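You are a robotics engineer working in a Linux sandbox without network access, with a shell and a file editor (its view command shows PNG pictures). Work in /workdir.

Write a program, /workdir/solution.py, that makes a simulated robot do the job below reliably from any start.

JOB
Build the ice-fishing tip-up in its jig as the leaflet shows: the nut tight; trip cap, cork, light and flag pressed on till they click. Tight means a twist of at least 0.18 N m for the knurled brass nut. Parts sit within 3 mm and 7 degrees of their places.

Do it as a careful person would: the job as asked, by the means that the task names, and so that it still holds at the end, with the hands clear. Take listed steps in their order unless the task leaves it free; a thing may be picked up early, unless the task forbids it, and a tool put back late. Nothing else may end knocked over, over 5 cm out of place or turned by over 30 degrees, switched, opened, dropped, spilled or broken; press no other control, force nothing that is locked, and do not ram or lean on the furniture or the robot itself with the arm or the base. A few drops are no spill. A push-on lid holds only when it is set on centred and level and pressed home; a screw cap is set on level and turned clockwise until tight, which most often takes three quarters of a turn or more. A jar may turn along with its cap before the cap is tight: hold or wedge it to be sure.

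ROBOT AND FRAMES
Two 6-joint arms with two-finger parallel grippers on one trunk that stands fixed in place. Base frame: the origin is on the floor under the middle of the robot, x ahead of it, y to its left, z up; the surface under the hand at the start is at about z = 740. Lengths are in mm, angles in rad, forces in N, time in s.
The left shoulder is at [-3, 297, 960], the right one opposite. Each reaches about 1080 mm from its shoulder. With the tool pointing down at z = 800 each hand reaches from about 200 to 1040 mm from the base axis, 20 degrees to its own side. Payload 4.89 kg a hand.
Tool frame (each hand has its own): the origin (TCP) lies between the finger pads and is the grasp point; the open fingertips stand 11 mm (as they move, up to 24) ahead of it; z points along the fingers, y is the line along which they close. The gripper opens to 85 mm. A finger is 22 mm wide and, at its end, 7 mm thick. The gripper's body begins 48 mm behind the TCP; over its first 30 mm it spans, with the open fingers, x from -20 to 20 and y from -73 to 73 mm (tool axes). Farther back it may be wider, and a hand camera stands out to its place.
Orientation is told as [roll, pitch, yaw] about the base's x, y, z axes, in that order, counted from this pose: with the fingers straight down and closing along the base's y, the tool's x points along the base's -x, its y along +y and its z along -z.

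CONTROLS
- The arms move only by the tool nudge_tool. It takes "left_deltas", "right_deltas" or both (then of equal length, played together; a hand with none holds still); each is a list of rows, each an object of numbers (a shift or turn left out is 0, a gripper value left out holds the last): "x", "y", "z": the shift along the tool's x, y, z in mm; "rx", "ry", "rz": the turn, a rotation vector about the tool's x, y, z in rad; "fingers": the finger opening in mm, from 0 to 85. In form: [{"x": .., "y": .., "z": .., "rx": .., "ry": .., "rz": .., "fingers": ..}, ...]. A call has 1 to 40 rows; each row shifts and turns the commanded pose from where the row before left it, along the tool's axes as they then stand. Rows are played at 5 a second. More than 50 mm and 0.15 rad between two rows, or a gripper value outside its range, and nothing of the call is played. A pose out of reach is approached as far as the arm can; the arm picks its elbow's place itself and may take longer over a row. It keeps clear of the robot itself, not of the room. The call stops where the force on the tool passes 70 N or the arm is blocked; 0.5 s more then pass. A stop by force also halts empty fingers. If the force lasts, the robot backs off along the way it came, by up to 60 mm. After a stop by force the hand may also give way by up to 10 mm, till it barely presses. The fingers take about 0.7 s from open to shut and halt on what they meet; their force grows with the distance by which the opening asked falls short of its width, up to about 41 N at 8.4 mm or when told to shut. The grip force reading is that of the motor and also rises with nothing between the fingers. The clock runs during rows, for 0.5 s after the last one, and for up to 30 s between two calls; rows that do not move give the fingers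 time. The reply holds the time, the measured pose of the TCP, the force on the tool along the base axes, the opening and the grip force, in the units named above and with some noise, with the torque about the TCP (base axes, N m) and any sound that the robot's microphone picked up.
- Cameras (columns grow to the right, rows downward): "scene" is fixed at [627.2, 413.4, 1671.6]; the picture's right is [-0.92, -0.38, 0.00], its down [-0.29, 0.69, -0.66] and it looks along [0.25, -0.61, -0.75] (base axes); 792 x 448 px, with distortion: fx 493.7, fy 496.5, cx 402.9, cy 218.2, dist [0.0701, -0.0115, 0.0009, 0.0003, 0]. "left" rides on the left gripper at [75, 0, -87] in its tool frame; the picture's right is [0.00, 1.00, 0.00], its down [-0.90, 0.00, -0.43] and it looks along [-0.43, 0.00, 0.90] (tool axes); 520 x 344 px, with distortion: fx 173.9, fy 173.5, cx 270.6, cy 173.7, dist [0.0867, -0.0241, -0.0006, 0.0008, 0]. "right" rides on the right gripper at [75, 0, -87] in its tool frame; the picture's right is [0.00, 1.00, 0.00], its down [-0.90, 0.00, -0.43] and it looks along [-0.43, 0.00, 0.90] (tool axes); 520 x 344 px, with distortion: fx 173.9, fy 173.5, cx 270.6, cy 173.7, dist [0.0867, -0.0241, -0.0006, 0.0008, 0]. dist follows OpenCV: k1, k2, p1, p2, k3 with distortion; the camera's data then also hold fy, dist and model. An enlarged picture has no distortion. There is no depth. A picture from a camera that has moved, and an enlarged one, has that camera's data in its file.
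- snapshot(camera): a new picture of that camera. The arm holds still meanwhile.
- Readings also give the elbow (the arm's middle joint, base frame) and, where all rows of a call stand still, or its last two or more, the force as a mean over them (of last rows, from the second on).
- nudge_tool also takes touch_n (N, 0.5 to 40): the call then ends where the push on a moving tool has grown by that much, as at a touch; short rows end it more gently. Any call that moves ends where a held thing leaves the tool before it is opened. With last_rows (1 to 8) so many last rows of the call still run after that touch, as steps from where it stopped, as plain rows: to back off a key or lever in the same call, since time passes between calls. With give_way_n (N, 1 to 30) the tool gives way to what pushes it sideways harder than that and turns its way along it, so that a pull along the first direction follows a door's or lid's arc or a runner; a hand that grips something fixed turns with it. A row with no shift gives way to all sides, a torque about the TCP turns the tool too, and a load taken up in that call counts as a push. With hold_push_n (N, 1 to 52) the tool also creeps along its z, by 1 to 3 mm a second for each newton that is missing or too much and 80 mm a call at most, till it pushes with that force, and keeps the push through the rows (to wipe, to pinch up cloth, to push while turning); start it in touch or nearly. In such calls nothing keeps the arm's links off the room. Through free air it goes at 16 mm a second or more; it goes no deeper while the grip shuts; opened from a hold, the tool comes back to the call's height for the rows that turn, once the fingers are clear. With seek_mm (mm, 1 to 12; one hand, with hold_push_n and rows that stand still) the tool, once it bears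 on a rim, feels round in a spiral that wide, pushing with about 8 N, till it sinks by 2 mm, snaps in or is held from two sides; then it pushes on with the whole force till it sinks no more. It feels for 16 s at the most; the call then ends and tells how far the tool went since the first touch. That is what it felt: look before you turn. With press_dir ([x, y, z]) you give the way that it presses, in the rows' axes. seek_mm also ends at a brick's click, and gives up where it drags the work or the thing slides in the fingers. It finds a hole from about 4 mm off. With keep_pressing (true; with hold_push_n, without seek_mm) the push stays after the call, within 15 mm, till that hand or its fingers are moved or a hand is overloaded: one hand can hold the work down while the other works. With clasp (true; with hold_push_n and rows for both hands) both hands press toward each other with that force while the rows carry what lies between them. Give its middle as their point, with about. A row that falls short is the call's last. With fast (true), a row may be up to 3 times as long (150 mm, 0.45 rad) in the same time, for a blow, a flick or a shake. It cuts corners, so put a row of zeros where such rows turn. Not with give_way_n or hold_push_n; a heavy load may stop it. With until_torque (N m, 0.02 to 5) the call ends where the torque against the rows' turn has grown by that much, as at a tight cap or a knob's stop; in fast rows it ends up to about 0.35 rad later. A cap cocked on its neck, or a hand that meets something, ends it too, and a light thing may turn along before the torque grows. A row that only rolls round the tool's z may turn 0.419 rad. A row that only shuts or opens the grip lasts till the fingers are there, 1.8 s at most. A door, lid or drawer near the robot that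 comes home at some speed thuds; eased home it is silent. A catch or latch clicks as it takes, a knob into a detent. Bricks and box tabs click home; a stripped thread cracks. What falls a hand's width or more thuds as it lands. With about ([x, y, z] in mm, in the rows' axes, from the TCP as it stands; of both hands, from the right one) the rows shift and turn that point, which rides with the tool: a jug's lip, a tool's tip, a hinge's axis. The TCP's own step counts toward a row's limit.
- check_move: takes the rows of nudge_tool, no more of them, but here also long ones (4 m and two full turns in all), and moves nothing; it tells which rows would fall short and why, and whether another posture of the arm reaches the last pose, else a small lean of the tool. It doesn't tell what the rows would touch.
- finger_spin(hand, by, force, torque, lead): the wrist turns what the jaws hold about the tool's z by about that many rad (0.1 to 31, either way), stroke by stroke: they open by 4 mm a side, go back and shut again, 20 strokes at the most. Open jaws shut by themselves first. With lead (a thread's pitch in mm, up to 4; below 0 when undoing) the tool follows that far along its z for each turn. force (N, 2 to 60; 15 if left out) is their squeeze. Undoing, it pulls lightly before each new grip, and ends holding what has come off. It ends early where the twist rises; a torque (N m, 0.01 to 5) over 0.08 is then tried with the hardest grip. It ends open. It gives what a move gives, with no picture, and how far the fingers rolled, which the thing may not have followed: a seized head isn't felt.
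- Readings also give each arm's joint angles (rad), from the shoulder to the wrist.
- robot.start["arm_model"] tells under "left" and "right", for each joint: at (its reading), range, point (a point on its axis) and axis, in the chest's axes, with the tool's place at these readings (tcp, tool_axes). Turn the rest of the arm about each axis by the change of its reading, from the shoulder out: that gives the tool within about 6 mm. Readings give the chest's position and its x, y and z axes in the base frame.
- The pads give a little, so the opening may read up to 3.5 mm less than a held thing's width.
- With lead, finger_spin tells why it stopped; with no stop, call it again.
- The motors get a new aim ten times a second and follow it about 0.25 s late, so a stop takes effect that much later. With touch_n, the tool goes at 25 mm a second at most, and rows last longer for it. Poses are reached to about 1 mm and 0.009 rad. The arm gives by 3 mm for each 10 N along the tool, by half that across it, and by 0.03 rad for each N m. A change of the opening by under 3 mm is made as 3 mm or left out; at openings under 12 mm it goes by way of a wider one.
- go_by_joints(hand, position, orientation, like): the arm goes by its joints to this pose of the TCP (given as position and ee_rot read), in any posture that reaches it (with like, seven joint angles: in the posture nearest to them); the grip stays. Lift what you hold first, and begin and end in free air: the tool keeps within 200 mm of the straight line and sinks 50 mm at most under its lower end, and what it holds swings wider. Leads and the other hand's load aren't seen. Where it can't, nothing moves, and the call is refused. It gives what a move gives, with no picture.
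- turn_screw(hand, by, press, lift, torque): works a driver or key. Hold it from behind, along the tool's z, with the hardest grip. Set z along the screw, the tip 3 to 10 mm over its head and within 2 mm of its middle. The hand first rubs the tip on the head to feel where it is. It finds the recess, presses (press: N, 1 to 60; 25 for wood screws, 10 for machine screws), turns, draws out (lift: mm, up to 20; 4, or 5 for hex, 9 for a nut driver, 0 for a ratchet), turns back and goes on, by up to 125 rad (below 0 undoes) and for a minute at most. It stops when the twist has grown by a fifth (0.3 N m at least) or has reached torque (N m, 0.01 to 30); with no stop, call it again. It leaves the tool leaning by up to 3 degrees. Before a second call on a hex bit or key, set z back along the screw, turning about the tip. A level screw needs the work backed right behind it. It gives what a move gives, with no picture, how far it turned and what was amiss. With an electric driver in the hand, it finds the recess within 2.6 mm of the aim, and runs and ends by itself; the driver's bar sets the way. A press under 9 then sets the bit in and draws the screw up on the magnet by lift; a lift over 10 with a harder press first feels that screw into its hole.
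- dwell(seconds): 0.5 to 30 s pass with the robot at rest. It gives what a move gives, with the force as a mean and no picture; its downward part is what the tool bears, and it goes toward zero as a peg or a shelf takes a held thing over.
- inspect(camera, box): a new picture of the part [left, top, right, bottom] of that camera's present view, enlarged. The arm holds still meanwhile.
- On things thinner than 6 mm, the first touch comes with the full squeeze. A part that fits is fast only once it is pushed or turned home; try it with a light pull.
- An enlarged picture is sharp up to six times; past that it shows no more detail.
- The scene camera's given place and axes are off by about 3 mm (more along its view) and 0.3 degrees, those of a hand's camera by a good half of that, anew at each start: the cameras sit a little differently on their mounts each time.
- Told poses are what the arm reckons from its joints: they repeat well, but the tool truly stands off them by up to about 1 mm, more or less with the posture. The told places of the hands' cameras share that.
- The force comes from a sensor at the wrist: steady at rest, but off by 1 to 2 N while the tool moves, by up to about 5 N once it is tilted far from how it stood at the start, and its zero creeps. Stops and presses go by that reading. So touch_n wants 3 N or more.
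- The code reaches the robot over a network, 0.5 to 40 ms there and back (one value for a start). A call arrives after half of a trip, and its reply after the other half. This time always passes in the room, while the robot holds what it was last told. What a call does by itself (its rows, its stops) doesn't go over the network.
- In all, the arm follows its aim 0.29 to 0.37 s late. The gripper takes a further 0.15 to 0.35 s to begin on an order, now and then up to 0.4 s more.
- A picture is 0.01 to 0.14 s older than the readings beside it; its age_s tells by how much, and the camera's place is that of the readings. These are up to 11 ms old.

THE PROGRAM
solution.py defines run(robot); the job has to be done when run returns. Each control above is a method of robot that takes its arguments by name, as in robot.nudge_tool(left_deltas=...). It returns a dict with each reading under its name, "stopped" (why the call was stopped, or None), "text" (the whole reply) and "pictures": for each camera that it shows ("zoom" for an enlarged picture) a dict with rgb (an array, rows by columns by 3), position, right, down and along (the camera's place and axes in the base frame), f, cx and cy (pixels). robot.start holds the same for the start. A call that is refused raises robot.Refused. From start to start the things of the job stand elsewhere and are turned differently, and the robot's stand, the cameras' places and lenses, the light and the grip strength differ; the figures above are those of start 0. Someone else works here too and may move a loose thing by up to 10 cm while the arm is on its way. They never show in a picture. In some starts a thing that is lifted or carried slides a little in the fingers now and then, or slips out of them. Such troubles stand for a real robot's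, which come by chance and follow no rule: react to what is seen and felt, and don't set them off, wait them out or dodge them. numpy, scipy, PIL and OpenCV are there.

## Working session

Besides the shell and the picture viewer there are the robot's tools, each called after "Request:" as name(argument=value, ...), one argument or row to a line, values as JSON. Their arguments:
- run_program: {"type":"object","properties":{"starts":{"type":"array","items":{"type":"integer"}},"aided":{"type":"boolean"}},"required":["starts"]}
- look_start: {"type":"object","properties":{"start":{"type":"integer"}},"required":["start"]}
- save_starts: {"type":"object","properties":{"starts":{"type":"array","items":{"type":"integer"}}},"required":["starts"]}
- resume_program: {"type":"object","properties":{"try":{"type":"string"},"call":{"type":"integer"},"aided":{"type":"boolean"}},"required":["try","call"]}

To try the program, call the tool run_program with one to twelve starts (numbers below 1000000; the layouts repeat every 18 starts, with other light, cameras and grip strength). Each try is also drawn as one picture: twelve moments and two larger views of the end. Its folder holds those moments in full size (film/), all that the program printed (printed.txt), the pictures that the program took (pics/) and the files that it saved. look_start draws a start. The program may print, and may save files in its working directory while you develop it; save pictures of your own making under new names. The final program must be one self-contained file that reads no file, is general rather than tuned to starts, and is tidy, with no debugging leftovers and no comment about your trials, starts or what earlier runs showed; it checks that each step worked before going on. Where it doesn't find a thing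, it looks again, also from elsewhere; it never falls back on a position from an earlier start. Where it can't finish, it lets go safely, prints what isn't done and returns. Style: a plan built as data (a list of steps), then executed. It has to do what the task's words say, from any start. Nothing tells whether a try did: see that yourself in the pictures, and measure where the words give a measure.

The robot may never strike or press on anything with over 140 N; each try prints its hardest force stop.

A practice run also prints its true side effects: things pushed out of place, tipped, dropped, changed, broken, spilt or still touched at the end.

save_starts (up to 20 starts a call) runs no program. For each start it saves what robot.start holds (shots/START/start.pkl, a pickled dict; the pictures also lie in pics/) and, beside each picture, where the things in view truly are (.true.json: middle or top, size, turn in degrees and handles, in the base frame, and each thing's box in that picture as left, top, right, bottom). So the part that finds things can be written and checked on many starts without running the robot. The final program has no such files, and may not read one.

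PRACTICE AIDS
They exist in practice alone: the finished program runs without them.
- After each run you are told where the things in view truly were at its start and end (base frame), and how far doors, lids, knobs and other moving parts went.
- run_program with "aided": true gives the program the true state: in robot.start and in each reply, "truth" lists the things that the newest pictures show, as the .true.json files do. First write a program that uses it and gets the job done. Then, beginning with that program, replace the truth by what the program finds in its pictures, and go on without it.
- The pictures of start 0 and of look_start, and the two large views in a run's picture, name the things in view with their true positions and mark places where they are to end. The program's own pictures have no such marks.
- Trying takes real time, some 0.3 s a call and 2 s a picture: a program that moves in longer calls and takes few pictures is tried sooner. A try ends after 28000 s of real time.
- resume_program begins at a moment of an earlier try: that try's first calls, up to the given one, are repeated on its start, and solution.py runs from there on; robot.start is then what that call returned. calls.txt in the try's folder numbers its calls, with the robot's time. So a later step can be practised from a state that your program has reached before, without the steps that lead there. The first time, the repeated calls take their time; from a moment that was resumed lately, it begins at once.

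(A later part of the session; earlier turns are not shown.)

```bash
cd /workdir; cat src/10_geometry.py src/20_parts.py src/25_plan.py
```

```text
import heapq
import itertools
import math
from dataclasses import dataclass, field, replace
from functools import cached_property, lru_cache, partial

import cv2
import numpy as np
from scipy.spatial.transform import Rotation

# ---------------------------------------------------------------------------
# Frames. A pose is a 4 x 4 matrix; lengths are in mm, turns in degrees.
# ---------------------------------------------------------------------------

X, Y, Z = np.eye(3)
FINGERS_DOWN = np.diag([-1.0, 1.0, -1.0, 1.0])


def unit(v):
    return v / np.maximum(np.linalg.norm(v, axis=-1, keepdims=True), 1e-9)


def shift(x=0.0, y=0.0, z=0.0):
    pose = np.eye(4)
    pose[:3, 3] = x, y, z
    return pose


def turn(axis, degrees=1.0):
    pose = np.eye(4)
    pose[:3, :3] = cv2.Rodrigues(np.asarray(axis, float) * math.radians(degrees))[0]
    return pose


def inverse(pose):
    return np.linalg.inv(pose)


def cross(a, b):
    return np.array([a[1] * b[2] - a[2] * b[1], a[2] * b[0] - a[0] * b[2], a[0] * b[1] - a[1] * b[0]])


def carry(pose, points):
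    return np.asarray(points) @ pose[:3, :3].T + pose[:3, 3]


def turn_of(pose):
    """The pose's rotation vector in rad."""
    return Rotation.from_matrix(pose[:3, :3]).as_rotvec()


def heading(v):
    return math.degrees(math.atan2(v[1], v[0]))


def angle_between(a, b):
    return math.degrees(math.acos(np.clip(unit(a) @ unit(b), -1, 1)))


def swing(a, b):
    """The least turn that takes direction a to direction b."""
    return turn(unit(cross(a, b)), angle_between(a, b))


def about(point, rotation):
    return shift(*point) @ rotation @ shift(*-np.asarray(point, float))


def spaced(low, high, step):
    """Middles of equal cells that are about a step long."""
    n = max(1, round((high - low) / step))
    return low + (np.arange(n) + 0.5) * (high - low) / n


def outline_of(points):
    """Convex outline, seen from above and counterclockwise."""
    return cv2.convexHull(np.asarray(points, np.float32)[:, :2].copy())[:, 0].astype(float)


def depth_in(outline, points):
    """How far each point lies inside a convex outline; negative outside."""
    inward = unit(np.roll(outline, -1, axis=0) - outline)[:, ::-1] * (-1, 1)
    return (points[..., :2] @ inward.T - (outline * inward).sum(axis=1)).min(axis=-1)


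def grid_in(outline, step, z):
    sides = [spaced(low, high, step) for low, high in zip(outline.min(axis=0), outline.max(axis=0))]
    points = np.stack(np.meshgrid(*sides, [z]), axis=-1).reshape(-1, 3)
    return points[depth_in(outline, points) > 0]


# ---------------------------------------------------------------------------
# Shapes. One description serves both for seeing a thing and for avoiding it.
# ---------------------------------------------------------------------------

def slab(start, ray, half):
    """Stretch of each ray that lies within +-half, for every coordinate."""
    ray = np.where(np.abs(ray) < 1e-9, 1e-9, ray)
    a, b = (-half - start) / ray, (half - start) / ray
    return np.minimum(a, b), np.maximum(a, b)


def outside(excess):
    """Signed distance from the amounts by which a point exceeds each extent."""
    return np.sqrt(sum(np.maximum(e, 0) ** 2 for e in excess)) + np.minimum(np.maximum.reduce(excess), 0)


class Block:
    """A box given by its ranges in x, y and z."""

    def __init__(self, x, y, z, colour=None, pose=np.eye(4)):
        spans = np.array([(-s / 2, s / 2) if np.isscalar(s) else sorted(s) for s in (x, y, z)], float)
        self.half = (spans[:, 1] - spans[:, 0]) / 2
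        self.pose = pose @ shift(*spans.mean(axis=1))
        self.colour = colour

    def distance(self, p):
        return outside([np.abs(p[..., i]) - self.half[i] for i in range(3)])

    def crossing(self, start, ray, shrink):
        near, far = slab(start, ray, np.maximum(self.half - shrink, 0.05))
        return near.max(axis=1), far.min(axis=1)

    def hull(self):
        return np.array(list(itertools.product((-1, 1), repeat=3))) * self.half

    def creases(self, step):
        for i in range(3):
            along = spaced(-self.half[i], self.half[i], step)
            for corner in self.hull():
                if corner[i] > 0:
                    points = np.tile(corner, (len(along), 1))
                    points[:, i] = along
                    yield points, np.tile(np.eye(3)[i], (len(along), 1))

    def contours(self, eye, step):
        return []

    def faces(self, step):
        for i, side in itertools.product(range(3), (-1, 1)):
            axes = [[side * h] if k == i else spaced(-h, h, step) for k, h in enumerate(self.half)]
            points = np.array(list(itertools.product(*axes)))
            yield points, np.tile(side * np.eye(3)[i], (len(points), 1))


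class Round:
    """A cylinder or cone along z, with diameters at its two ends and maybe a bore."""

    def __init__(self, z, diameter, colour=None, bore=0.0, pose=np.eye(4)):
        self.radii = np.broadcast_to(diameter, 2) / 2
        self.half = (z[1] - z[0]) / 2
        self.pose = pose @ shift(z=z[0] + self.half)
        self.colour, self.bore = colour, bore / 2

    def radius(self, z):
        return np.interp(z, (-self.half, self.half), self.radii)

    @staticmethod
    def circle(radius, z, step):
        a = spaced(0, 2 * math.pi, min(step / radius, 0.8))
        out = np.stack([np.cos(a), np.sin(a), 0 * a], axis=1)
        return out * radius + Z * z, out

    def distance(self, p):
        return outside([np.hypot(p[..., 0], p[..., 1]) - self.radii.max(), np.abs(p[..., 2]) - self.half])

    def crossing(self, start, ray, shrink):
        radius = self.radii.mean() - max(shrink, np.ptp(self.radii) / 2)
        a = np.maximum((ray[:, :2] ** 2).sum(axis=1), 1e-9)
        middle = -(start[:, :2] * ray[:, :2]).sum(axis=1) / a
        square = middle ** 2 - ((start[:, :2] ** 2).sum(axis=1) - radius ** 2) / a
        reach = np.where(square > 0, np.sqrt(np.abs(square)), -1)
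        near, far = slab(start[:, 2], ray[:, 2], max(self.half - shrink, 0.01))
        return np.maximum(near, middle - reach), np.minimum(far, middle + reach)

    def hull(self):
        return np.vstack([self.circle(r, z, 0.3 * r)[0] for r, z in zip(self.radii, (-self.half, self.half))])

    def creases(self, step):
        for radius, z in zip(self.radii, (-self.half, self.half)):
            for r in (radius, self.bore) if self.bore else (radius,):
                points, out = self.circle(r, z, step)
                yield points, np.cross(Z, out)

    def contours(self, eye, step):
        slope = (self.radii[1] - self.radii[0]) / (2 * self.half)
        cosine = (self.radii.mean() + slope * eye[2]) / max(math.hypot(*eye[:2]), 1e-6)
        if abs(cosine) < 1 and self.half > 1:
            z = spaced(-self.half, self.half, step)
            for side in (-1, 1):
                a = math.atan2(eye[1], eye[0]) + side * math.acos(cosine)
                out = np.array([math.cos(a), math.sin(a), 0])
                yield np.outer(self.radius(z), out) + np.outer(z, Z), np.tile(unit(Z + slope * out), (len(z), 1))

    def faces(self, step):
        if self.half > 0.2:
            for z in spaced(-self.half, self.half, step):
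                yield self.circle(self.radius(z), z, step)
        for radius, side in zip(self.radii, (-1, 1)):
            for r in spaced(self.bore, radius, step):
                points, _ = self.circle(r, side * self.half, step)
                yield points, np.tile(side * Z, (len(points), 1))


class Shape:
    """A union of solids; step is the spacing of the points that stand for it."""

    def __init__(self, solids, step):
        self.solids, self.step = solids, step
        self.local = [inverse(s.pose) for s in solids]
        self.hull = np.vstack([carry(s.pose, s.hull()) for s in solids])
        self.middle = (self.hull.min(axis=0) + self.hull.max(axis=0)) / 2
        self.half = np.ptp(self.hull, axis=0) / 2
        self.radius = np.linalg.norm(self.hull - self.middle, axis=1).max()

    def distance(self, points):
        return np.minimum.reduce([s.distance(carry(t, points)) for s, t in zip(self.solids, self.local)])

    def nearest(self, points, far):
        """Distance of the nearest point, or far if that is less."""
        points = points[(np.abs(points - self.middle) < self.half + far).all(axis=1)]
        return min(far, self.distance(points).min()) if len(points) else far

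    def hides(self, points, eye, shrink=0.35):
        """Which points the shape covers for an eye; all in the shape's frame."""
        hidden = np.zeros(len(points), bool)
        rays = eye - points
        share = np.clip(((self.middle - points) * rays).sum(axis=1) / (rays ** 2).sum(axis=1), 0, 1)
        if not (np.linalg.norm(points + share[:, None] * rays - self.middle, axis=1) < self.radius).any():
            return hidden
        for solid, local in zip(self.solids, self.local):
            start = carry(local, points)
            near, far = solid.crossing(start, carry(local, eye) - start, shrink)
            hidden |= np.maximum(near, 1e-3) < np.minimum(far, 1)
        return hidden

    def gather(self, pieces_of):
        """Points, their directions and their solids' numbers, over all solids."""
        pieces = [(carry(s.pose, p), d @ s.pose[:3, :3].T, np.full(len(p), i))
                  for i, s in enumerate(self.solids) for p, d in pieces_of(s, self.local[i])]
        pieces.append((np.empty((0, 3)), np.empty((0, 3)), np.empty(0, int)))
        return [np.concatenate(column) for column in zip(*pieces)]

    @cached_property
    def creases(self):
        return self.gather(lambda s, _: s.creases(self.step / 2))

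    @cached_property
    def skin(self):
        points, normals, owner = self.gather(lambda s, _: s.faces(self.step))
        bare = self.distance(points + 0.3 * normals) > -0.05 - 0.5 * self.taper
        return points[bare], normals[bare], owner[bare]

    @cached_property
    def taper(self):
        return 2 * max([np.ptp(s.radii) for s in self.solids if isinstance(s, Round)], default=0)

    @cached_property
    def cloud(self):
        return np.vstack([self.skin[0], self.creases[0][::2], self.hull])

    def edges(self, eye):
        """Points and tangents of the edges that an eye sees."""
        contours = self.gather(lambda s, local: s.contours(carry(local, eye), self.step / 2))
        points, tangents = (np.vstack([self.creases[i], contours[i]]) for i in (0, 1))
        seen = ~self.hides(points, eye)
        return points[seen], tangents[seen]


def gap(one, other, far):
    """Distance between two (shape, pose) pairs, or far if that is less."""
    (shape, pose), (other_shape, other_pose) = one, other
    relative = inverse(other_pose) @ pose
    far = other_shape.nearest(carry(relative, shape.cloud), far)
    return far if far < 0 else shape.nearest(carry(inverse(relative), other_shape.cloud), far)
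# ---------------------------------------------------------------------------
# The kit. A part's frame has its origin under the part and z up, as it is built in.
# ---------------------------------------------------------------------------

TABLE = 740.0
UPRIGHT, UPSIDE_DOWN, ON_SIDE = np.eye(4), turn(X, 180), turn(Y, 90)


@dataclass(frozen=True, eq=False)
class Rest:
    """A way of lying about: how the thing is tipped, after how many degrees it looks the same, and its support."""
    tipped: np.ndarray
    period: float = 360.0
    lift: float = 0.0


@dataclass(frozen=True, eq=False)
class Grip:
    """Where the pads meet a part. The frame's y is the closing line and its x runs along the part.

    A grip that doesn't build only serves to move the part. With a skew, the pads come at an angle and square it.
    """
    frame: np.ndarray
    width: float
    builds: bool = True
    skew: np.ndarray = None

    def squared(self, pose):
        """The part's pose once the fingers have shut."""
        return pose if self.skew is None else pose @ self.frame @ self.skew @ inverse(self.frame)


@dataclass(frozen=True, eq=False)
class Thing:
    """Rests are in order of likelihood. It looks the same when turned about z by a multiple of period.

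    Let go in one of its leanings, it tips over onto its next side.
    """
    name: str
    shape: Shape
    rests: tuple
    grips: tuple = ()
    period: int = 360
    reversible: bool = False
    leanings: tuple = ()

    @property
    def is_thin(self):
        return self.shape.half.min() < 3

    def likes(self, pose, step=30):
        """The poses in which it would look just as in this one."""
        sides = [UPRIGHT] + [about(self.shape.middle, UPSIDE_DOWN)] * self.reversible
        return [pose @ turn(Z, yaw) @ side for side in sides for yaw in np.arange(0, 360, self.period or step)]

    def laid(self, rest):
        """Its pose in that rest, over the origin of a table's frame."""
        middle = carry(rest.tipped, self.shape.middle)
        return shift(-middle[0], -middle[1], rest.lift - carry(rest.tipped, self.shape.hull)[:, 2].min()) @ rest.tipped


def grips_round(z, diameter, step=15, builds=True, skew=None):
    return tuple(Grip(shift(z=z) @ turn(Z, a) @ turn(Y, -90), diameter, builds, skew) for a in range(0, 180, step))


def moving_grips(*sections):
    """Further grips for a round part that lies on its side, at some (z, diameter) sections."""
    skews = [None] + [turn(Z, angle) for angle in (-40, -25, 25, 40)]
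    return sum((grips_round(z, diameter, builds=False, skew=skew) for z, diameter in sections for skew in skews), ())


def grip_ends(length):
    return (Grip(shift(z=length / 2) @ turn(X, 90), length, builds=False),)


def ring(x, z, diameter, colour=None, bore=0.0):
    return Round((z - 0.05, z + 0.05), diameter, colour, bore, shift(x))


def stick(length, bridge, colour):
    """A stick along x with a half lap; bridge is the height range that is left in the middle."""
    return [Block((11.3, length / 2), 22, (0, 19.6), colour), Block((-11.3, -length / 2), 22, (0, 19.6), colour),
            Block(22.6, 22, bridge, colour), ring(0, bridge[0], 8.6), ring(0, bridge[1], 8.6)]


def stick_grips():
    """Grips for building, for a far reach at a slant, and shallow ones for turning a stick over."""
    places = (-27, 27, -60, 60, -90, 90)
    return (tuple(Grip(shift(x, 0, 10), 22.0, builds=abs(x) < 40) for x in places)
            + tuple(Grip(shift(x, 0, 17), 22.0, False, turn(X, roll)) for x in places for roll in (-21, -13, 13, 21))
            + tuple(Grip(shift(x, 0, 1), 22.0, builds=False) for x in places)
            + tuple(Grip(shift(x, y, 10) @ turn(X, 90), 20.0, builds=False) for x in places for y in (-8, 8)))


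def jig_solids():
    solids = [Block(70, 250, (0, 4.3), "wood"), Block(48, 48, (4.3, 28.2), "umber"), Block(16, 16, (28.15, 28.25))]
    for end in (-1, 1):
        solids.append(Block(40, (end * 98, end * 112), (4.3, 109.6), "wood"))
        solids += [Block((side * 11.5, side * 20), (end * 98, end * 112), (109.6, 120), "umber") for side in (-1, 1)]
    return solids


STICK_RESTS = (Rest(UPRIGHT), Rest(turn(X, 90)), Rest(turn(X, -90)), Rest(UPSIDE_DOWN))
STICK_LEANINGS = tuple(Rest(turn(X, roll)) for roll in (-36, 36, -126, 126))
WASHER_RESTS = (Rest(UPRIGHT, 0, lift=14), Rest(UPRIGHT, 0))
PEG_HOLES = {"green": -105.0, "white": -62.0, "red": 105.0}

JIG = Thing("jig", Shape(jig_solids(), 7), (Rest(UPRIGHT, 180),))
HOLDER = Thing("shaft holder", Shape([Block(200, 40, (0, 23.5), "wood")], 7), (Rest(UPRIGHT, 180),))
RACK = Thing("washer rack", Shape([Block(106, 24, (0, 3.5), "wood"), Block(106, (3, 7), (3.5, 14), "wood"),
                                   Block(106, (-7, -3), (3.5, 14), "wood")], 5), (Rest(UPRIGHT, 180),))
STAND_SHEET = Block(420, 3, (0, 305), "paper", shift(y=-94.5) @ turn(X, -29.1))
STAND = Thing("leaflet stand", Shape([Block(420, 192, (0, 1.5), "paper"), STAND_SHEET], 18), (Rest(UPRIGHT),))
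STAND_RIBS = Shape([Block(8, (-80, 0), (0, 200), pose=shift(x, 96) @ turn(X, 28)) for x in (-126, 126)], 12)

SHAFT = Thing("spool shaft", Shape([
    Block(15, 15, (0, 24), "brass"), Round((24, 28.7), 28, "brass"), Round((28.7, 127), 8, "steel"),
    Round((127, 157.5), 8, "steel"), Round((157.5, 158.5), (8, 6), "steel")], 3.5),
    (Rest(UPRIGHT, 0, lift=5), *(Rest(turn(Y, 94) @ turn(Z, roll)) for roll in (0, 30, 60))),
    grips_round(140, 8) + grips_round(100, 8) + grips_round(55, 8), 90)
SPOOL = Thing("line spool", Shape([
    Round((0, 2.6), 58, "white", 9), Round((2.6, 19.3), 51.4), Round((19.3, 22), 58, "white"),
    Round((22, 35.7), 24, "white", 9)], 4),
    (Rest(UPRIGHT, 0), Rest(UPSIDE_DOWN, 0), Rest(ON_SIDE)), grips_round(29, 24) + grips_round(13, 58) + grip_ends(36), 0)
RED_WASHER = Thing("red drag washer", Shape([Round((0, 3.8), 28, "red", 9)], 2.5),
                   WASHER_RESTS, grips_round(3.8, 28), 0, reversible=True)
TUBE = Thing("black guide tube", Shape([Round((0, 35.7), 18, "black", 9)], 2.5),
             (Rest(UPRIGHT, 0), Rest(ON_SIDE, 180)), grips_round(26, 18) + grips_round(18, 18) + grip_ends(36), 0,
             reversible=True)
PALE_STICK = Thing("pale cross stick", Shape(stick(270, (0, 9.6), "pale"), 5),
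                   STICK_RESTS, stick_grips(), 180, leanings=STICK_LEANINGS)
ORANGE_STICK = Thing("orange flag stick", Shape(
    stick(250, (10, 19.6), "orange") + [ring(x, 19.65, 20, colour, 6.3) for colour, x in PEG_HOLES.items()], 5),
    STICK_RESTS, stick_grips(), leanings=STICK_LEANINGS)
STEEL_WASHER = Thing("steel top washer", Shape([Round((0, 3.8), 22, "steel", 9)], 2.5),
                     WASHER_RESTS, grips_round(3.8, 22), 0, reversible=True)
NUT = Thing("knurled brass nut", Shape([Round((0, 3.5), 18, "brass", 8), Round((3.5, 13.7), 27.7, "brass", 8)], 2.5),
            (Rest(UPRIGHT, 0), Rest(UPSIDE_DOWN, 0), Rest(ON_SIDE)),
            grips_round(9, 28) + grips_round(4.5, 28, builds=False) + grips_round(12.7, 28, builds=False), 0)
CAP = Thing("black trip cap", Shape([
    Round((0, 17.7), 16, "black"), Round((-34, 34), 3.2, "steel", pose=shift(z=14.4) @ ON_SIDE)], 2.5),
    (Rest(UPRIGHT, 180), Rest(UPSIDE_DOWN, 180), Rest(turn(X, 90))),
    tuple(Grip(shift(z=10) @ turn(Z, a) @ turn(Y, -90), 16.0) for a in (0, -15, 15)) + grip_ends(18)
    + tuple(Grip(shift(z=z) @ turn(Z, a) @ turn(Y, -90), width, builds=False)
            for z, width in ((14.4, 68.0), (4, 16.0)) for a in (80, 85, 90, 95, 100)), 180)
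CORK = Thing("hook cork", Shape([Round((0, 14.2), 5.8, "pale"), Round((14.2, 35.8), (18.2, 20.5), "pale")], 2.5),
             (Rest(turn(Y, 86)), Rest(UPSIDE_DOWN, 0)),
             grips_round(30, 20) + moving_grips((39, 20), (24, 19.5), (6, 6), (-1, 6)) + grip_ends(36), 0)
LIGHT = Thing("green strike light", Shape([
    Round((0, 13.8), 5.7, "black"), Round((13.8, 32), 17.7, "black"), Round((32, 44), 16, "green"),
    Round((44, 49), (16, 8), "green")], 2.5), (Rest(turn(Y, 91)),),
    grips_round(30, 18) + moving_grips((47, 16), (39, 16), (28, 18), (19, 18), (6, 6), (-1, 6)) + grip_ends(49), 0)
FLAG = Thing("red signal flag", Shape([
    Round((0, 13.5), 5.7, "steel"), Round((13.5, 35.3), 20.6, "red"), Round((35.3, 113), 4.2, "white"),
    Round((113, 127.5), 12, "red"), Block((2, 50), 1, (65, 105), "red")], 3),
    (Rest(turn(Y, 92) @ turn(Z, 80)), Rest(turn(Y, 92) @ turn(Z, -80))),
    grips_round(30, 21, step=5) + moving_grips((24, 21), (6, 6), (120, 12)))
# ---------------------------------------------------------------------------
# The leaflet, step by step.
# ---------------------------------------------------------------------------

@dataclass(frozen=True, eq=False)
class Step:
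    """The part goes to seat, a pose in the frame of base. It first engages entry mm above that.

    It counts as seen there from a score of proof on.
    """
    part: Thing
    base: Thing
    seat: np.ndarray
    entry: float
    finish: str
    proof: float = 0.32

    def goal(self, bench):
        return bench.poses[self.base] @ self.seat


PLAN = [
    Step(SHAFT, JIG, shift(z=5), 24, "lay"),
    Step(SPOOL, SHAFT, shift(z=29.7), 129, "lay"),
    Step(RED_WASHER, SHAFT, shift(z=66), 93, "lay"),
    Step(TUBE, SHAFT, shift(z=70), 89, "lay"),
    Step(PALE_STICK, SHAFT, shift(z=106) @ turn(Z, 90), 53, "lay"),
    Step(ORANGE_STICK, SHAFT, shift(z=106) @ turn(Z, 180), 43, "lay"),
    Step(STEEL_WASHER, SHAFT, shift(z=126), 33, "lay", proof=0.7),
    Step(NUT, SHAFT, shift(z=130), 29, "screw"),
    Step(CAP, SHAFT, shift(z=149.5), 9, "press"),
    Step(CORK, ORANGE_STICK, shift(PEG_HOLES["white"], 0, 6), 14, "press"),
    Step(LIGHT, ORANGE_STICK, shift(PEG_HOLES["green"], 0, 6), 14, "press", proof=0.26),
    Step(FLAG, ORANGE_STICK, shift(PEG_HOLES["red"], 0, 6), 14, "press"),
]
```

```bash
cd /workdir; cat src/30_sight.py src/40_arm.py
```

```text
# ---------------------------------------------------------------------------
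# Sight: match the shapes to pictures, first by colour and then by edges.
# ---------------------------------------------------------------------------

# Colours from lit to shaded: log lightness, log red / green and log green / blue, less those of the mat.
SWATCHES = {
    "mat": [(0.15, 0.02, -0.02), (-0.6, -0.05, 0.06)],
    "black": [(-0.25, 0.21, -0.17), (-1.1, 0.2, -0.1), (-2.2, 0.15, 0.15), (-1.5, 0.55, 0.1)],
    "brass": [(0.38, 0.31, 0.05), (-0.1, 0.42, 0.5), (-0.7, 0.53, 1.4)],
    "green": [(0.1, -0.25, 0.3), (-0.1, -0.6, 0.42), (-0.5, -1.0, 0.65), (-1.3, -0.5, 0.8)],
    "orange": [(0.3, 0.55, 0.03), (0.0, 0.85, 0.05), (-0.5, 0.88, 0.65), (-0.8, 0.93, 1.4)],
    "pale": [(0.48, 0.3, 0.0), (0.2, 0.37, 0.06), (-0.3, 0.4, 0.22)],
    "paper": [(0.65, 0.23, -0.13), (0.15, 0.29, -0.06), (-0.5, 0.33, 0.03), (-1.2, 0.42, 0.2)],
    "red": [(0.08, 0.8, -0.13), (-0.25, 1.25, -0.06), (-0.85, 1.65, 0.22)],
    "steel": [(0.55, 0.2, -0.17), (0.0, 0.22, -0.15), (-0.4, 0.42, 0.15)],
    "umber": [(0.1, 0.42, 0.02), (-0.8, 0.58, 0.34), (-1.3, 0.68, 0.65)],
    "white": [(0.65, 0.23, -0.13), (0.15, 0.25, -0.08), (-0.3, 0.27, -0.03)],
    "wood": [(0.25, 0.57, 0.03), (-0.2, 0.72, 0.29), (-0.6, 0.82, 0.65), (-1.0, 0.9, 1.3)],
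}
SWATCH_SPREAD = np.array([0.3, 0.13, 0.13], np.float32)
COLOURS = list(SWATCHES)


def bilinear(image, uv):
    return cv2.remap(image, uv.astype(np.float32), None, cv2.INTER_LINEAR, borderMode=cv2.BORDER_REPLICATE)


@lru_cache(maxsize=None)
def likeness_table():
    """How much each tint of a 64-step cube is like each colour, from 0 to 1."""
    cube = np.stack(np.meshgrid(*[np.arange(64, dtype=np.float32)] * 3, indexing="ij"), axis=-1).reshape(-1, 3)
    tints = (cube * (0.06, 0.05, 0.05) + (-2.5, -1.3, -0.9)) / SWATCH_SPREAD
    slack = 1 + 0.8 * np.clip(-0.5 - tints[:, 0] * SWATCH_SPREAD[0], 0, 1.5)
    table = []
    for colour, swatches in SWATCHES.items():
        nodes = np.array(swatches) / SWATCH_SPREAD
        squares = [((tints - a - np.outer(np.clip((tints - a) @ (b - a) / ((b - a) @ (b - a)), 0, 1), b - a)) ** 2).sum(axis=1)
                   for a, b in zip(nodes, nodes[1:])]
        table.append(1 / (1 + (np.minimum.reduce(squares) / (1 if colour == "mat" else slack ** 2)) ** 2))
    table = np.array(table, np.float32)
    table[1:] *= 1 - table[0]
    return table


class View:
    """One undistorted picture from the hand; covers are (shape, pose) pairs that may stand in front."""

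    def __init__(self, picture, tool, mount, fingers):
        self.rgb, self.focal = picture["rgb"], picture["f"]
        self.centre = np.array([picture["cx"], picture["cy"]]) - 0.5
        self.size = np.array(self.rgb.shape[1::-1])
        self.tool, self.camera = tool, tool @ mount
        self.fingers, self.covers = (fingers, tool), []

    @property
    def eye(self):
        return self.camera[:3, 3]

    def local(self, points):
        return (points - self.eye) @ self.camera[:3, :3]

    def project(self, points):
        local = self.local(points)
        return local[..., :2] / np.maximum(local[..., 2:], 1.0) * self.focal + self.centre

    def inside(self, uv, border=1):
        return ((uv >= border) & (uv <= self.size - 1 - border)).all(axis=-1)

    def sees(self, points, border=1):
        seen = self.inside(self.project(points), border)
        for shape, pose in [self.fingers] + self.covers:
            back = inverse(pose)
            seen[seen] = ~shape.hides(carry(back, points[seen]), carry(back, self.eye))
        return seen

    @cached_property
    def smooth(self):
        """A picture in which equal contrasts count alike in light and shade."""
        return cv2.GaussianBlur(np.log(self.rgb.astype(np.float32) + 40), (0, 0), 1.0)

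    @cached_property
    def tints(self):
        """Each pixel's place in the likeness table; the mat serves as the grey card."""
        red, green, blue = cv2.split(np.log(cv2.GaussianBlur(self.rgb, (0, 0), 0.7).astype(np.float32) + 12))
        tint = np.dstack([(red + green + blue) / 3, red - green, green - blue])
        greenish = tint[((tint > (4.0, -0.4, 0.05)) & (tint < (5.4, -0.08, 0.4))).all(axis=2)]
        mat = (4.93, -0.19, 0.18)
        if len(greenish) > 0.04 * red.size:
            mat = np.percentile(greenish[::7, 0], 70), *np.median(greenish[::7, 1:], axis=0)
        cell = np.clip(np.rint((tint - mat - (-2.5, -1.3, -0.9)) / (0.06, 0.05, 0.05)), 0, 63).astype(np.int32)
        return cell @ np.array([4096, 64, 1], np.int32)

    def likeness(self, colour):
        return likeness_table()[COLOURS.index(colour)][self.tints]

    def accounted_for(self):
        """Pixels that show the fingers or a known thing."""
        masks = {}
        for shape, pose in [self.fingers] + self.covers:
            for solid in shape.solids:
                corners = carry(pose @ solid.pose, solid.hull())
                if (self.local(corners)[:, 2] > 10).any():
                    outline = cv2.convexHull(np.clip(self.project(corners), -2e4, 2e4).astype(np.int32))
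                    colour = None if solid is STAND_SHEET else solid.colour
                    mask = masks.setdefault(colour, np.zeros(self.rgb.shape[:2], np.uint8))
                    cv2.fillConvexPoly(mask, outline, 1)
        return np.logical_or.reduce([(cv2.dilate(mask, np.ones((5, 5))) > 0) & (colour is None or self.likeness(colour) > 0.2)
                                     for colour, mask in masks.items()])

    def evidence(self, colours):
        """For each colour and pixel, from -1 (something else) to 1 (that colour), with a rim of zeros."""
        known = self.accounted_for()
        maps = np.array([np.where(known, 0, 2 * self.likeness(colour) - 1) for colour in colours], np.float32)
        return np.pad(maps, ((0, 0), (1, 1), (1, 1)))


class Template:
    """Coloured points on the skin of a thing in a given pose, for trying at many places."""

    DIRECTIONS = np.array([Z] + [carry(turn(Z, a) @ turn(Y, slant), Z) for slant in (20, 42, 66) for a in range(0, 360, 30)])

    def __init__(self, shape, pose, count=300):
        points, normals, _ = shape.skin
        paint = np.full(len(points), "", "U8")
        for solid, local in zip(shape.solids, shape.local):
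            paint[solid.distance(carry(local, points)) < 0.2] = solid.colour or ""
        shown = np.array([np.clip(normals @ d - 0.15, 0, 0.7) * ~shape.hides(points + 0.3 * normals, 1e4 * d)
                          for d in self.DIRECTIONS @ pose[:3, :3]], np.float32)
        keep = np.random.default_rng(0).permutation(np.flatnonzero((paint != "") & (shown.mean(axis=0) > 0.03)))
        self.colours, which, sizes = np.unique(paint[keep], return_inverse=True, return_counts=True)
        rank = np.cumsum(np.eye(len(sizes))[which], axis=0)[np.arange(len(which)), which]
        order = np.argsort(rank / np.sqrt(sizes[which]))[:count]
        self.points, self.shown, self.which = carry(pose, points[keep[order]]), shown[:, keep[order]], which[order]
        self.middle = carry(pose, shape.middle)
        tops = np.flatnonzero((self.shown[0] > 0.5) & (self.which == np.argmax(sizes)))
        crowding = (np.linalg.norm(self.points[tops, None] - self.points[tops], axis=2) < 3 * shape.step).sum(axis=1)
        self.anchor = tops[np.argmax(crowding)]

    def score(self, sights, places, count=None):
        """Summed evidence, and the weight of the points that tell anything, for places (x, y, yaw in rad)."""
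        points, which = self.points[:count].T.astype(np.float32), self.which[:count]
        feet = np.column_stack([places[:, :2], np.full(len(places), TABLE)])
        turns = Rotation.from_rotvec(np.outer(places[:, 2], Z)).as_matrix().reshape(-1, 3, 3)
        total, weight = np.zeros((2, len(places)))
        for view, evidence in sights:
            slack = view.focal * np.linalg.norm(points, axis=0).max() / np.maximum(view.local(feet)[:, 2:], 50)
            near = np.flatnonzero(view.inside(view.project(feet), -slack))
            for some in np.array_split(near, 1 + len(near) * len(which) // 200_000):
                axes = (view.camera[:3, :3].T @ turns[some]).astype(np.float32)
                local = axes @ points + view.local(feet[some]).astype(np.float32)[:, :, None]
                towards = np.einsum("mi,mij->mj", view.eye - feet[some] - self.middle, turns[some])
                shown = self.shown[np.argmax(towards @ self.DIRECTIONS.T, axis=1), :count] / len(which)
                depth = np.maximum(local[:, 2], 1) / view.focal
                u, v = (np.clip(local[:, i] / depth + view.centre[i] + 1.5, 0, view.size[i] + 1).astype(int) for i in (0, 1))
                values = evidence[which, v, u]
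                total[some] += (shown * values).sum(axis=1)
                weight[some] += (shown * (values != 0)).sum(axis=1)
        return total, weight


def colour_matches(views, thing, rest, area, count=4):
    """Distinct poses in an area (a convex outline) at which the thing's colours fit best."""
    template, step = Template(thing.shape, thing.laid(rest)), thing.shape.step
    sights = [(view, view.evidence(template.colours)) for view in views]
    anchor = template.points[template.anchor]
    seeds = grid_in(area, step, TABLE + anchor[2])
    lit = np.zeros(len(seeds), bool)
    for view, evidence in sights:
        u, v = np.clip(view.project(seeds) + 1.5, 0, view.size + 1).astype(int).T
        lit |= evidence[template.which[template.anchor], v, u] > 0
    yaws = np.radians(spaced(0, rest.period, min(15, math.degrees(step / thing.shape.radius))))
    if not lit.any():
        return []
    places = np.vstack([np.column_stack([seeds[lit, :2] - carry(turn(Z, math.degrees(yaw)), anchor)[:2], np.full(lit.sum(), yaw)])
                        for yaw in yaws])
    for points, kept in ((20, 12000), (70, 3000), (None, 3000)):
        total, weight = template.score(sights, places, points)
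        places = places[np.argsort(-total / np.sqrt(weight + 0.2))[:kept]]
    matches = []
    while len(places) and len(matches) < count:
        x, y, yaw = places[0]
        matches.append(shift(x, y, TABLE) @ turn(Z, math.degrees(yaw)) @ thing.laid(rest))
        turned = np.abs(np.sin((places[:, 2] - yaw) * 180 / max(rest.period, 1))) > 0.2
        places = places[turned | (np.hypot(places[:, 0] - x, places[:, 1] - y) > max(12, 0.2 * thing.shape.radius))]
    return matches


def colour_support(views, shape, pose):
    """From -1 to 1: how well the pictures show the shape's colours at that pose; little in sight counts little."""
    foot = shift(*carry(pose, shape.middle)[:2], TABLE)
    template = Template(shape, inverse(foot) @ pose)
    total, weight = template.score([(v, v.evidence(template.colours)) for v in views], np.array([[*foot[:2, 3], 0]]))
    return float(total[0] / (weight[0] + 0.06))


def mat_outline(views, centre, radius):
    """Convex outline of the work mat, as far as it lies within a radius."""
    cells = np.stack(np.meshgrid(*[np.arange(c - radius, c + radius, 8.0) for c in centre[:2]], [TABLE]), axis=-1)[:, :, 0]
    votes = np.zeros(cells.shape[:2], np.float32)
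    for view in views:
        uv = view.project(cells)
        votes += view.inside(uv) * (bilinear(view.likeness("mat"), uv) > 0.7)
    green = (votes > 0) & (np.linalg.norm(cells[..., :2] - centre[:2], axis=2) < radius)
    _, labels = cv2.connectedComponents(cv2.morphologyEx(green.astype(np.uint8), cv2.MORPH_OPEN, np.ones((5, 5))))
    largest = labels == 1 + np.argmax(np.bincount(labels.ravel(), minlength=2)[1:])
    return outline_of(cells[largest]) if largest.any() else None


def edge_matches(view, shape, pose, reach):
    """For the shape's edges: points, picture normals, distances (mm) to the picture's edges, strengths."""
    points, tangents = shape.edges(carry(inverse(pose), view.eye))
    points, tangents = carry(pose, points), tangents @ pose[:3, :3].T
    seen = view.sees(points, 3)
    points, tangents = points[seen], tangents[seen]
    if len(points) < 5:
        return None
    uv = view.project(points)
    along = unit(view.project(points + 0.1 * tangents) - uv)
    normals = along[:, ::-1] * (1, -1)
    scale = view.local(points)[:, 2] / view.focal
    span = max(2.0, reach / np.median(scale))
    pitch = max(0.5, span / 24)
    offsets = np.arange(-round(span / pitch) - 2, round(span / pitch) + 3) * pitch
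    lines = uv[:, None] + offsets[:, None] * normals[:, None]
    profile = sum(bilinear(view.smooth, lines + k * along[:, None]) for k in (-1.5, 0, 1.5)) / 3
    slope = np.linalg.norm(profile[:, 2:] - profile[:, :-2], axis=2) / min(2 * pitch, 3)
    left, middle, right = slope[:, :-2], slope[:, 1:-1], slope[:, 2:]
    offsets = offsets[2:-2]
    merit = np.where((middle >= left) & (middle > right), np.sqrt(middle), 0) * np.exp(-(offsets / span) ** 2)
    at = np.arange(len(points)), merit.argmax(axis=1)
    bend = np.minimum(left[at] - 2 * middle[at] + right[at], -1e-9)
    found = offsets[at[1]] + pitch * np.clip((left[at] - right[at]) / (2 * bend), -0.5, 0.5)
    strength = np.where(merit[at] > 0, np.clip((middle[at] - 0.012) / 0.06, 0, 1), 0)
    return points, normals, found * scale, strength, span * np.median(scale)


def edge_gradients(view, points, normals):
    """Direction (base frame) in which moving each point moves it along its picture normal."""
    local = view.local(points)
    return np.column_stack([normals, -(normals * local[:, :2]).sum(axis=1) / local[:, 2]]) @ view.camera[:3, :3].T


def twisted(pose, point, twist):
    return shift(*twist[:3]) @ about(point, turn(np.degrees(twist[3:6]))) @ pose


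def robust_step(rows, gaps, trust, reach, stiffness, moved):
    """Least squares that lets go of stray matches and keeps near the first guess."""
    step = np.zeros(len(moved))
    for tolerance in (1.0, 0.6, 0.4, 0.3):
        weight = trust / (1 + ((gaps - rows @ step) / (tolerance * reach)) ** 2) ** 2
        step = np.linalg.solve(rows.T @ (rows * weight[:, None]) + stiffness, rows.T @ (gaps * weight) - stiffness @ moved)
    return step


def fit_edges(views, shape, pose, give, within=4.0, axes=np.eye(3)):
    """Move a pose till the shape's edges lie on the pictures' edges.

    give tells how far it may plausibly be off along (mm) and about (degrees) the three axes.
    """
    both = np.kron(np.eye(2), axes)
    stiffness = both @ np.diag(1 / np.r_[give[:3], np.radians(give[3:])] ** 2) @ both.T
    moved = np.zeros(6)
    for reach in np.geomspace(within, 0.6, 2 + round(2.8 * math.log(within / 0.6))):
        middle = carry(pose, shape.middle)
        matches = [(v, m) for v in views if (m := edge_matches(v, shape, pose, reach))]
        if not matches:
            break
        rows, gaps, trust, spans = [], [], [], []
        for view, (points, normals, gap, strength, span) in matches:
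            gradient = edge_gradients(view, points, normals)
            rows.append(np.hstack([gradient, np.cross(points - middle, gradient)]))
            gaps.append(gap)
            trust.append(strength / (0.5 + 0.5 * span) ** 2)
            spans.append(np.full(len(gap), span))
        rows, gaps, trust, spans = (np.concatenate(a) for a in (rows, gaps, trust, spans))
        step = robust_step(rows, gaps, trust, spans, stiffness, moved)
        moved += step
        pose = twisted(pose, middle, step)
    return pose


def edge_support(views, shape, pose, ways=()):
    """Share of the shape's edges that the pictures bear out; with ways, the least share among edges across each."""
    matches = [(view, match) for view in views if (match := edge_matches(view, shape, pose, 1.0))]
    if not matches:
        return 0.0
    hits = np.concatenate([strength * (np.abs(gap) < 0.5 * span) for _, (_, _, gap, strength, span) in matches])
    gradients = np.vstack([unit(edge_gradients(view, *match[:2])) for view, match in matches])
    weights = [np.ones(len(hits))] + [(gradients @ way) ** 4 for way in ways]
    return float(min((hits @ weight + 0.5) / (weight.sum() + 1) for weight in weights))


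def edge_lengths(view, shape, pose, shifts):
    """With the pose moved by each shift: the picture length of its edges in sight, and of those that lie on a contrast."""
    points, tangents = shape.edges(carry(inverse(pose), view.eye))
    stride = 1 + len(points) // 200
    points, tangents = carry(pose, points[::stride]), stride * tangents[::stride] @ pose[:3, :3].T
    along = view.project(points + tangents) - view.project(points)
    across = 1.1 * unit(along)[:, ::-1] * (1, -1) * view.focal / view.local(points)[:, 2:]
    moved = shifts[:, None] + points
    lengths = view.sees(moved.reshape(-1, 3)).reshape(len(shifts), -1) * np.linalg.norm(along, axis=1)
    if not lengths.any():
        return np.zeros((2, len(shifts)))
    sides = [bilinear(view.smooth, view.project(moved) + side * across) for side in (-1, 1)]
    met = np.clip((np.linalg.norm(sides[0] - sides[1], axis=2) - 0.05) / 0.15, 0, 1)
    return np.array([lengths.sum(axis=1), (lengths * met).sum(axis=1)])


def seen_shift(view, shape, pose, other):
    """How far (mm) the shape's edges move in the picture between two poses."""
    points = shape.edges(carry(inverse(pose), view.eye))[0]
    before, after = carry(pose, points), carry(other, points)
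    moves = (view.project(after) - view.project(before)) * view.local(before)[:, 2:] / view.focal
    return math.sqrt((moves ** 2).sum(axis=1) @ view.sees(before) / max(1, view.sees(before).sum()))


def fit_mount(views, shape, pose, mount):
    """Fit a standing thing's pose together with the camera's place on the tool; views need several wrist turns."""
    stiffness = np.diag(1 / np.r_[10, 10, 0.3, np.radians([0.05, 0.05, 3]), 2, 2, 2, np.radians([0.25] * 3)] ** 2)
    moved = np.zeros(12)
    for reach in (5, 4, 3, 3, 2, 2, 1.5, 1.5, 1, 1, 0.7, 0.7):
        middle = carry(pose, shape.middle)
        rows, gaps, trust = [], [], []
        for view in views:
            view.camera = view.tool @ mount
            if match := edge_matches(view, shape, pose, reach):
                points, normals, gap, strength, _ = match
                gradient = edge_gradients(view, points, normals)
                own = -gradient @ view.camera[:3, :3]
                rows.append(np.hstack([gradient, np.cross(points - middle, gradient), own, np.cross(view.local(points), own)]))
                gaps.append(gap)
                trust.append(strength)
        rows, gaps, trust = (np.concatenate(a) for a in (rows, gaps, trust))
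        step = robust_step(rows, gaps, trust, reach, stiffness, moved)
        moved += step
        pose, mount = twisted(pose, middle, step), mount @ shift(*step[6:9]) @ turn(np.degrees(step[9:]))
    return pose, mount
# ---------------------------------------------------------------------------
# The working arm: its shape, its kinematics and its moves.
# ---------------------------------------------------------------------------

HAND, OTHER_HAND = "right", "left"
JOINTS = [0, 1, 3, 4, 5, 6]
PAD_WIDTH = 22.0
ARM_RADIUS, WRIST_RADIUS = 61.0, 44.0
CAMERA_MOUNT = shift(75, 0, -87) @ turn(Y, -25.5) @ turn(Z, 90)


class Trouble(Exception):
    """Something that keeps a step from being done."""


def fingertip(opening):
    """How far the fingertips stand ahead of the TCP."""
    return float(np.interp(opening, (0, 20, 28, 40, 60, 72, 85), (23.8, 23.7, 23.3, 22.0, 18.6, 15.3, 11.0)))


def link(start, end, width, thickness):
    """A bar between two points."""
    start, end = np.array(start, float), np.array(end, float)
    ends = (-thickness / 2, np.linalg.norm(end - start) + thickness / 2)
    return Block(width, thickness, ends, pose=shift(*start) @ swing(Z, end - start))


@lru_cache(maxsize=None)
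def fingers_shape(opening):
    half, tip = opening / 2, fingertip(opening)
    solids = [Block(36, 52, (-70, -48)), Block(40, 86, (-106, -66))]
    for side in (-1, 1):
        knuckle = (0, side * (58 + opening / 16), -70 - opening / 4)
        solids += [Block(PAD_WIDTH, (side * half, side * (half + 7.5)), (tip - 38, tip)),
                   Block(20, (side * (half + 7), side * (half + 13.5)), (tip - 50, tip - 7)),
                   link((0, side * 13, -82), (0, side * (half + 8), tip - 47), 36, 13),
                   link(knuckle, (0, side * (half + 25), tip - 51), 28, 14)]
    return Shape(solids, 8)


GRIPPER_BODY = Shape([
    Round((-300, -104), 78), Block((-56, -30), 34, (-126, -84)),
    Block(28, 30, 28, pose=shift(82, 0, -102) @ turn(Y, -25.5)), link((36, 0, -123), (72, 0, -106), 14, 14)], 10)


class Kinematics:
    """A six-joint arm with three parallel middle joints, elbow up."""

    def __init__(self, model, chest):
        points, axes = np.array(model["point"])[JOINTS] + chest, np.array(model["axis"])[JOINTS]
        flat = points - np.outer((points - points[0]) @ axes[1], axes[1])
        self.base, self.limits = points[0], np.array(model["range"])[JOINTS]
        self.upper, self.fore = (np.linalg.norm(flat[i + 1] - flat[i]) for i in (1, 2))
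        self.aside = (points[4] - points[0]) @ axes[1]
        self.wrist = abs((points[5] - points[4]) @ axes[4])
        self.tool = abs((np.array(model["tcp"]) + chest - points[4]) @ axes[5])
        self.reach = self.upper + self.fore + math.hypot(self.wrist, self.tool)

    def frames(self, q):
        """Elbow, the wrist's three corners and the tool's pose."""
        out = np.array([math.cos(q[0]), math.sin(q[0]), 0])
        side = cross(Z, out)
        upper, fore, axis = (math.sin(a) * out + math.cos(a) * Z
                             for a in (q[1], q[1] + q[2], q[1] + q[2] - q[3] + math.pi / 2))
        elbow = self.base + self.upper * upper
        first = elbow + self.fore * fore
        second = first + self.aside * side
        third = second + self.wrist * axis
        z = math.sin(q[4]) * cross(side, axis) + math.cos(q[4]) * side
        x = -math.cos(q[5]) * axis - math.sin(q[5]) * cross(z, axis)
        pose = np.eye(4)
        pose[:3] = np.column_stack([x, cross(z, x), z, third + self.tool * z])
        return elbow, first, second, third, pose

    def pose(self, q):
        return self.frames(q)[-1]

    def joints(self, pose, spare=0.0):
        """Joint angles for a pose, or None unless it is reached with some mm to spare."""
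        x, z = pose[:3, 0], pose[:3, 2]
        centre = pose[:3, 3] - self.tool * z - self.base
        radius = math.hypot(*centre[:2])
        if radius < 2 * self.aside:
            return None
        pan = math.atan2(centre[1], centre[0]) - math.asin(self.aside / radius)
        out, side = np.array([math.cos(pan), math.sin(pan), 0]), np.array([-math.sin(pan), math.cos(pan), 0])
        if abs(z @ side) > 0.94:
            return None
        axis = unit(cross(z, side))
        first = centre - self.wrist * axis
        far, high = first @ out, first[2]
        span = math.hypot(far, high)
        if not 200 < span < self.upper + self.fore - 4 - spare:
            return None
        elbow = math.acos((span ** 2 - self.upper ** 2 - self.fore ** 2) / (2 * self.upper * self.fore))
        shoulder = math.atan2(far, high) - math.asin(self.fore * math.sin(elbow) / span)
        pitch = shoulder + elbow + math.pi / 2 - math.atan2(axis @ out, axis[2])
        q = np.array([pan, shoulder, elbow, pitch, math.acos(z @ side), math.atan2(axis @ pose[:3, 1], -axis @ x)])
        margin = 0.03 + spare * 0.01
        return q if ((q > self.limits[:, 0] + margin) & (q < self.limits[:, 1] - margin)).all() else None

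    def links(self, q):
        """Points along the middle of the arm's long links, and of the wrist housings."""
        elbow, first, second, third, _ = self.frames(q)
        side, axis = unit(second - first), unit(third - second)
        arm = [np.linspace((self.base + elbow) / 2, elbow, 8) + 138 * side, np.linspace(elbow, elbow + 138 * side, 5),
               np.linspace(elbow, first + 8 * unit(first - elbow), 20) + 7 * side]
        wrist = [np.linspace(first - 28 * side, second, 8), np.linspace(second - 28 * axis, third, 6)]
        return np.vstack(arm), np.vstack(wrist)


def straight(start, end, step=40.0, turn_step=0.13):
    """Poses along the straight way to end, without start."""
    twist = turn_of(inverse(start) @ end)
    way = end[:3, 3] - start[:3, 3]
    n = max(1, math.ceil(max(np.linalg.norm(way) / step, np.linalg.norm(twist) / turn_step)))
    return [shift(*(way * k / n)) @ start @ turn(np.degrees(twist) * k / n) for k in range(1, n + 1)]


class Arm:
    """Sends poses to a hand as rows, and keeps its latest readings."""

    def __init__(self, robot, hand):
        self.robot, self.hand = robot, hand
        self.reading = robot.start
        self.aim = self.pose
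        self.lens = robot.start["pictures"][hand]
        self.mount = CAMERA_MOUNT
        self.heard = ""

    def read(self, name):
        return np.array(self.reading[f"{self.hand}_{name}"], float)

    @property
    def pose(self):
        pose = shift(*self.read("position"))
        pose[:3, :3] = Rotation.from_euler("xyz", self.read("ee_rot")).as_matrix()
        return pose @ FINGERS_DOWN

    @property
    def opening(self):
        return float(self.read("width"))

    def call(self, control, **arguments):
        """Run a control and tell why it was stopped; afterwards the commanded pose is taken to lie near the measured one."""
        try:
            self.reading = getattr(self.robot, control)(**arguments)
        except self.robot.Refused as refusal:
            self.aim = self.pose
            raise Trouble(f"a call was refused ({refusal})") from refusal
        self.heard += self.reading["text"]
        pose = self.pose
        lead = np.clip(self.aim[:3, 3] - pose[:3, 3], -0.6, 0.6)
        lean = np.clip(turn_of(self.aim @ inverse(pose)), -0.0045, 0.0045)
        self.aim = shift(*lead) @ about(pose[:3, 3], turn(np.degrees(lean))) @ pose
        return self.reading["stopped"] or ("a link touches something" if "leant on" in self.reading["text"] else None)

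    def play(self, poses, fingers=None, **options):
        """Go through the poses; tells why the motion was stopped, or None."""
        for first in range(0, len(poses), 40):
            rows = []
            for pose in poses[first:first + 40]:
                delta = inverse(self.aim) @ pose
                rows.append(dict(zip(("x", "y", "z", "rx", "ry", "rz"), map(float, [*delta[:3, 3], *turn_of(delta)]))))
                self.aim = pose
            if fingers is not None:
                rows[0]["fingers"] = float(fingers)
            if stopped := self.call("nudge_tool", **{f"{self.hand}_deltas": rows}, **options):
                return stopped
        return None

    def line(self, goal, step=40.0, **options):
        return self.play(straight(self.aim, goal, step), **options)

    def settle(self, goal, point=np.zeros(3)):
        """Go to a pose in free air, and work off what a point of the tool's frame is still off by."""
        for attempt in range(4):
            error = carry(goal, point) - carry(self.pose, point)
            if np.linalg.norm(turn_of(goal @ inverse(self.pose))) > 0.009 or np.linalg.norm(error) > 3:
                aim = goal
            elif np.linalg.norm(error * (1, 1, 0.6)) > 0.45 + 0.1 * attempt:
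                aim = shift(*0.7 * error) @ self.aim
            else:
                return
            if self.line(aim):
                return

    def fingers(self, opening):
        self.play([self.aim], fingers=opening)

    def zoom(self, box):
        """A picture of a part of the camera's frame, as a view that remembers the tool's pose."""
        picture = self.robot.inspect(camera=self.hand, box=[int(round(v)) for v in box])["pictures"]["zoom"]
        tool = shift(*self.read("position"))
        axes = Rotation.from_matrix(np.column_stack([picture[k] for k in ("right", "down", "along")])).as_matrix()
        tool[:3, :3] = axes @ CAMERA_MOUNT[:3, :3].T
        return View(picture, tool, self.mount, fingers_shape(round(self.opening)))

    def look(self, points, border=8.0):
        """The largest picture that holds the points with a border (mm) round them."""
        local = carry(inverse(self.pose @ self.mount), points)
        local = local[local[:, 2] > 20] if (local[:, 2] > 20).any() else np.array([Z * 100])
        flat = np.clip(local[:, :2] / local[:, 2:], -1.6, 1.6)
        square = np.minimum((flat ** 2).sum(axis=1, keepdims=True), 2.0)
        uv = flat * (1 + self.lens["dist"][0] * square + self.lens["dist"][1] * square ** 2) * self.lens["f"]
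        uv += self.lens["cx"], self.lens["cy"]
        size = np.array(self.lens["rgb"].shape[1::-1])
        margin = border * self.lens["f"] / np.median(local[:, 2])
        low, high = np.clip(uv.min(axis=0) - margin, 0, size), np.clip(uv.max(axis=0) + margin, 0, size)
        half = size / 2 * np.clip(((high - low) / size).max(), 1 / 5.5, 1)
        middle = np.clip((low + high) / 2, half, size - half)
        return self.zoom([*(middle - half), *(middle + half)])
```

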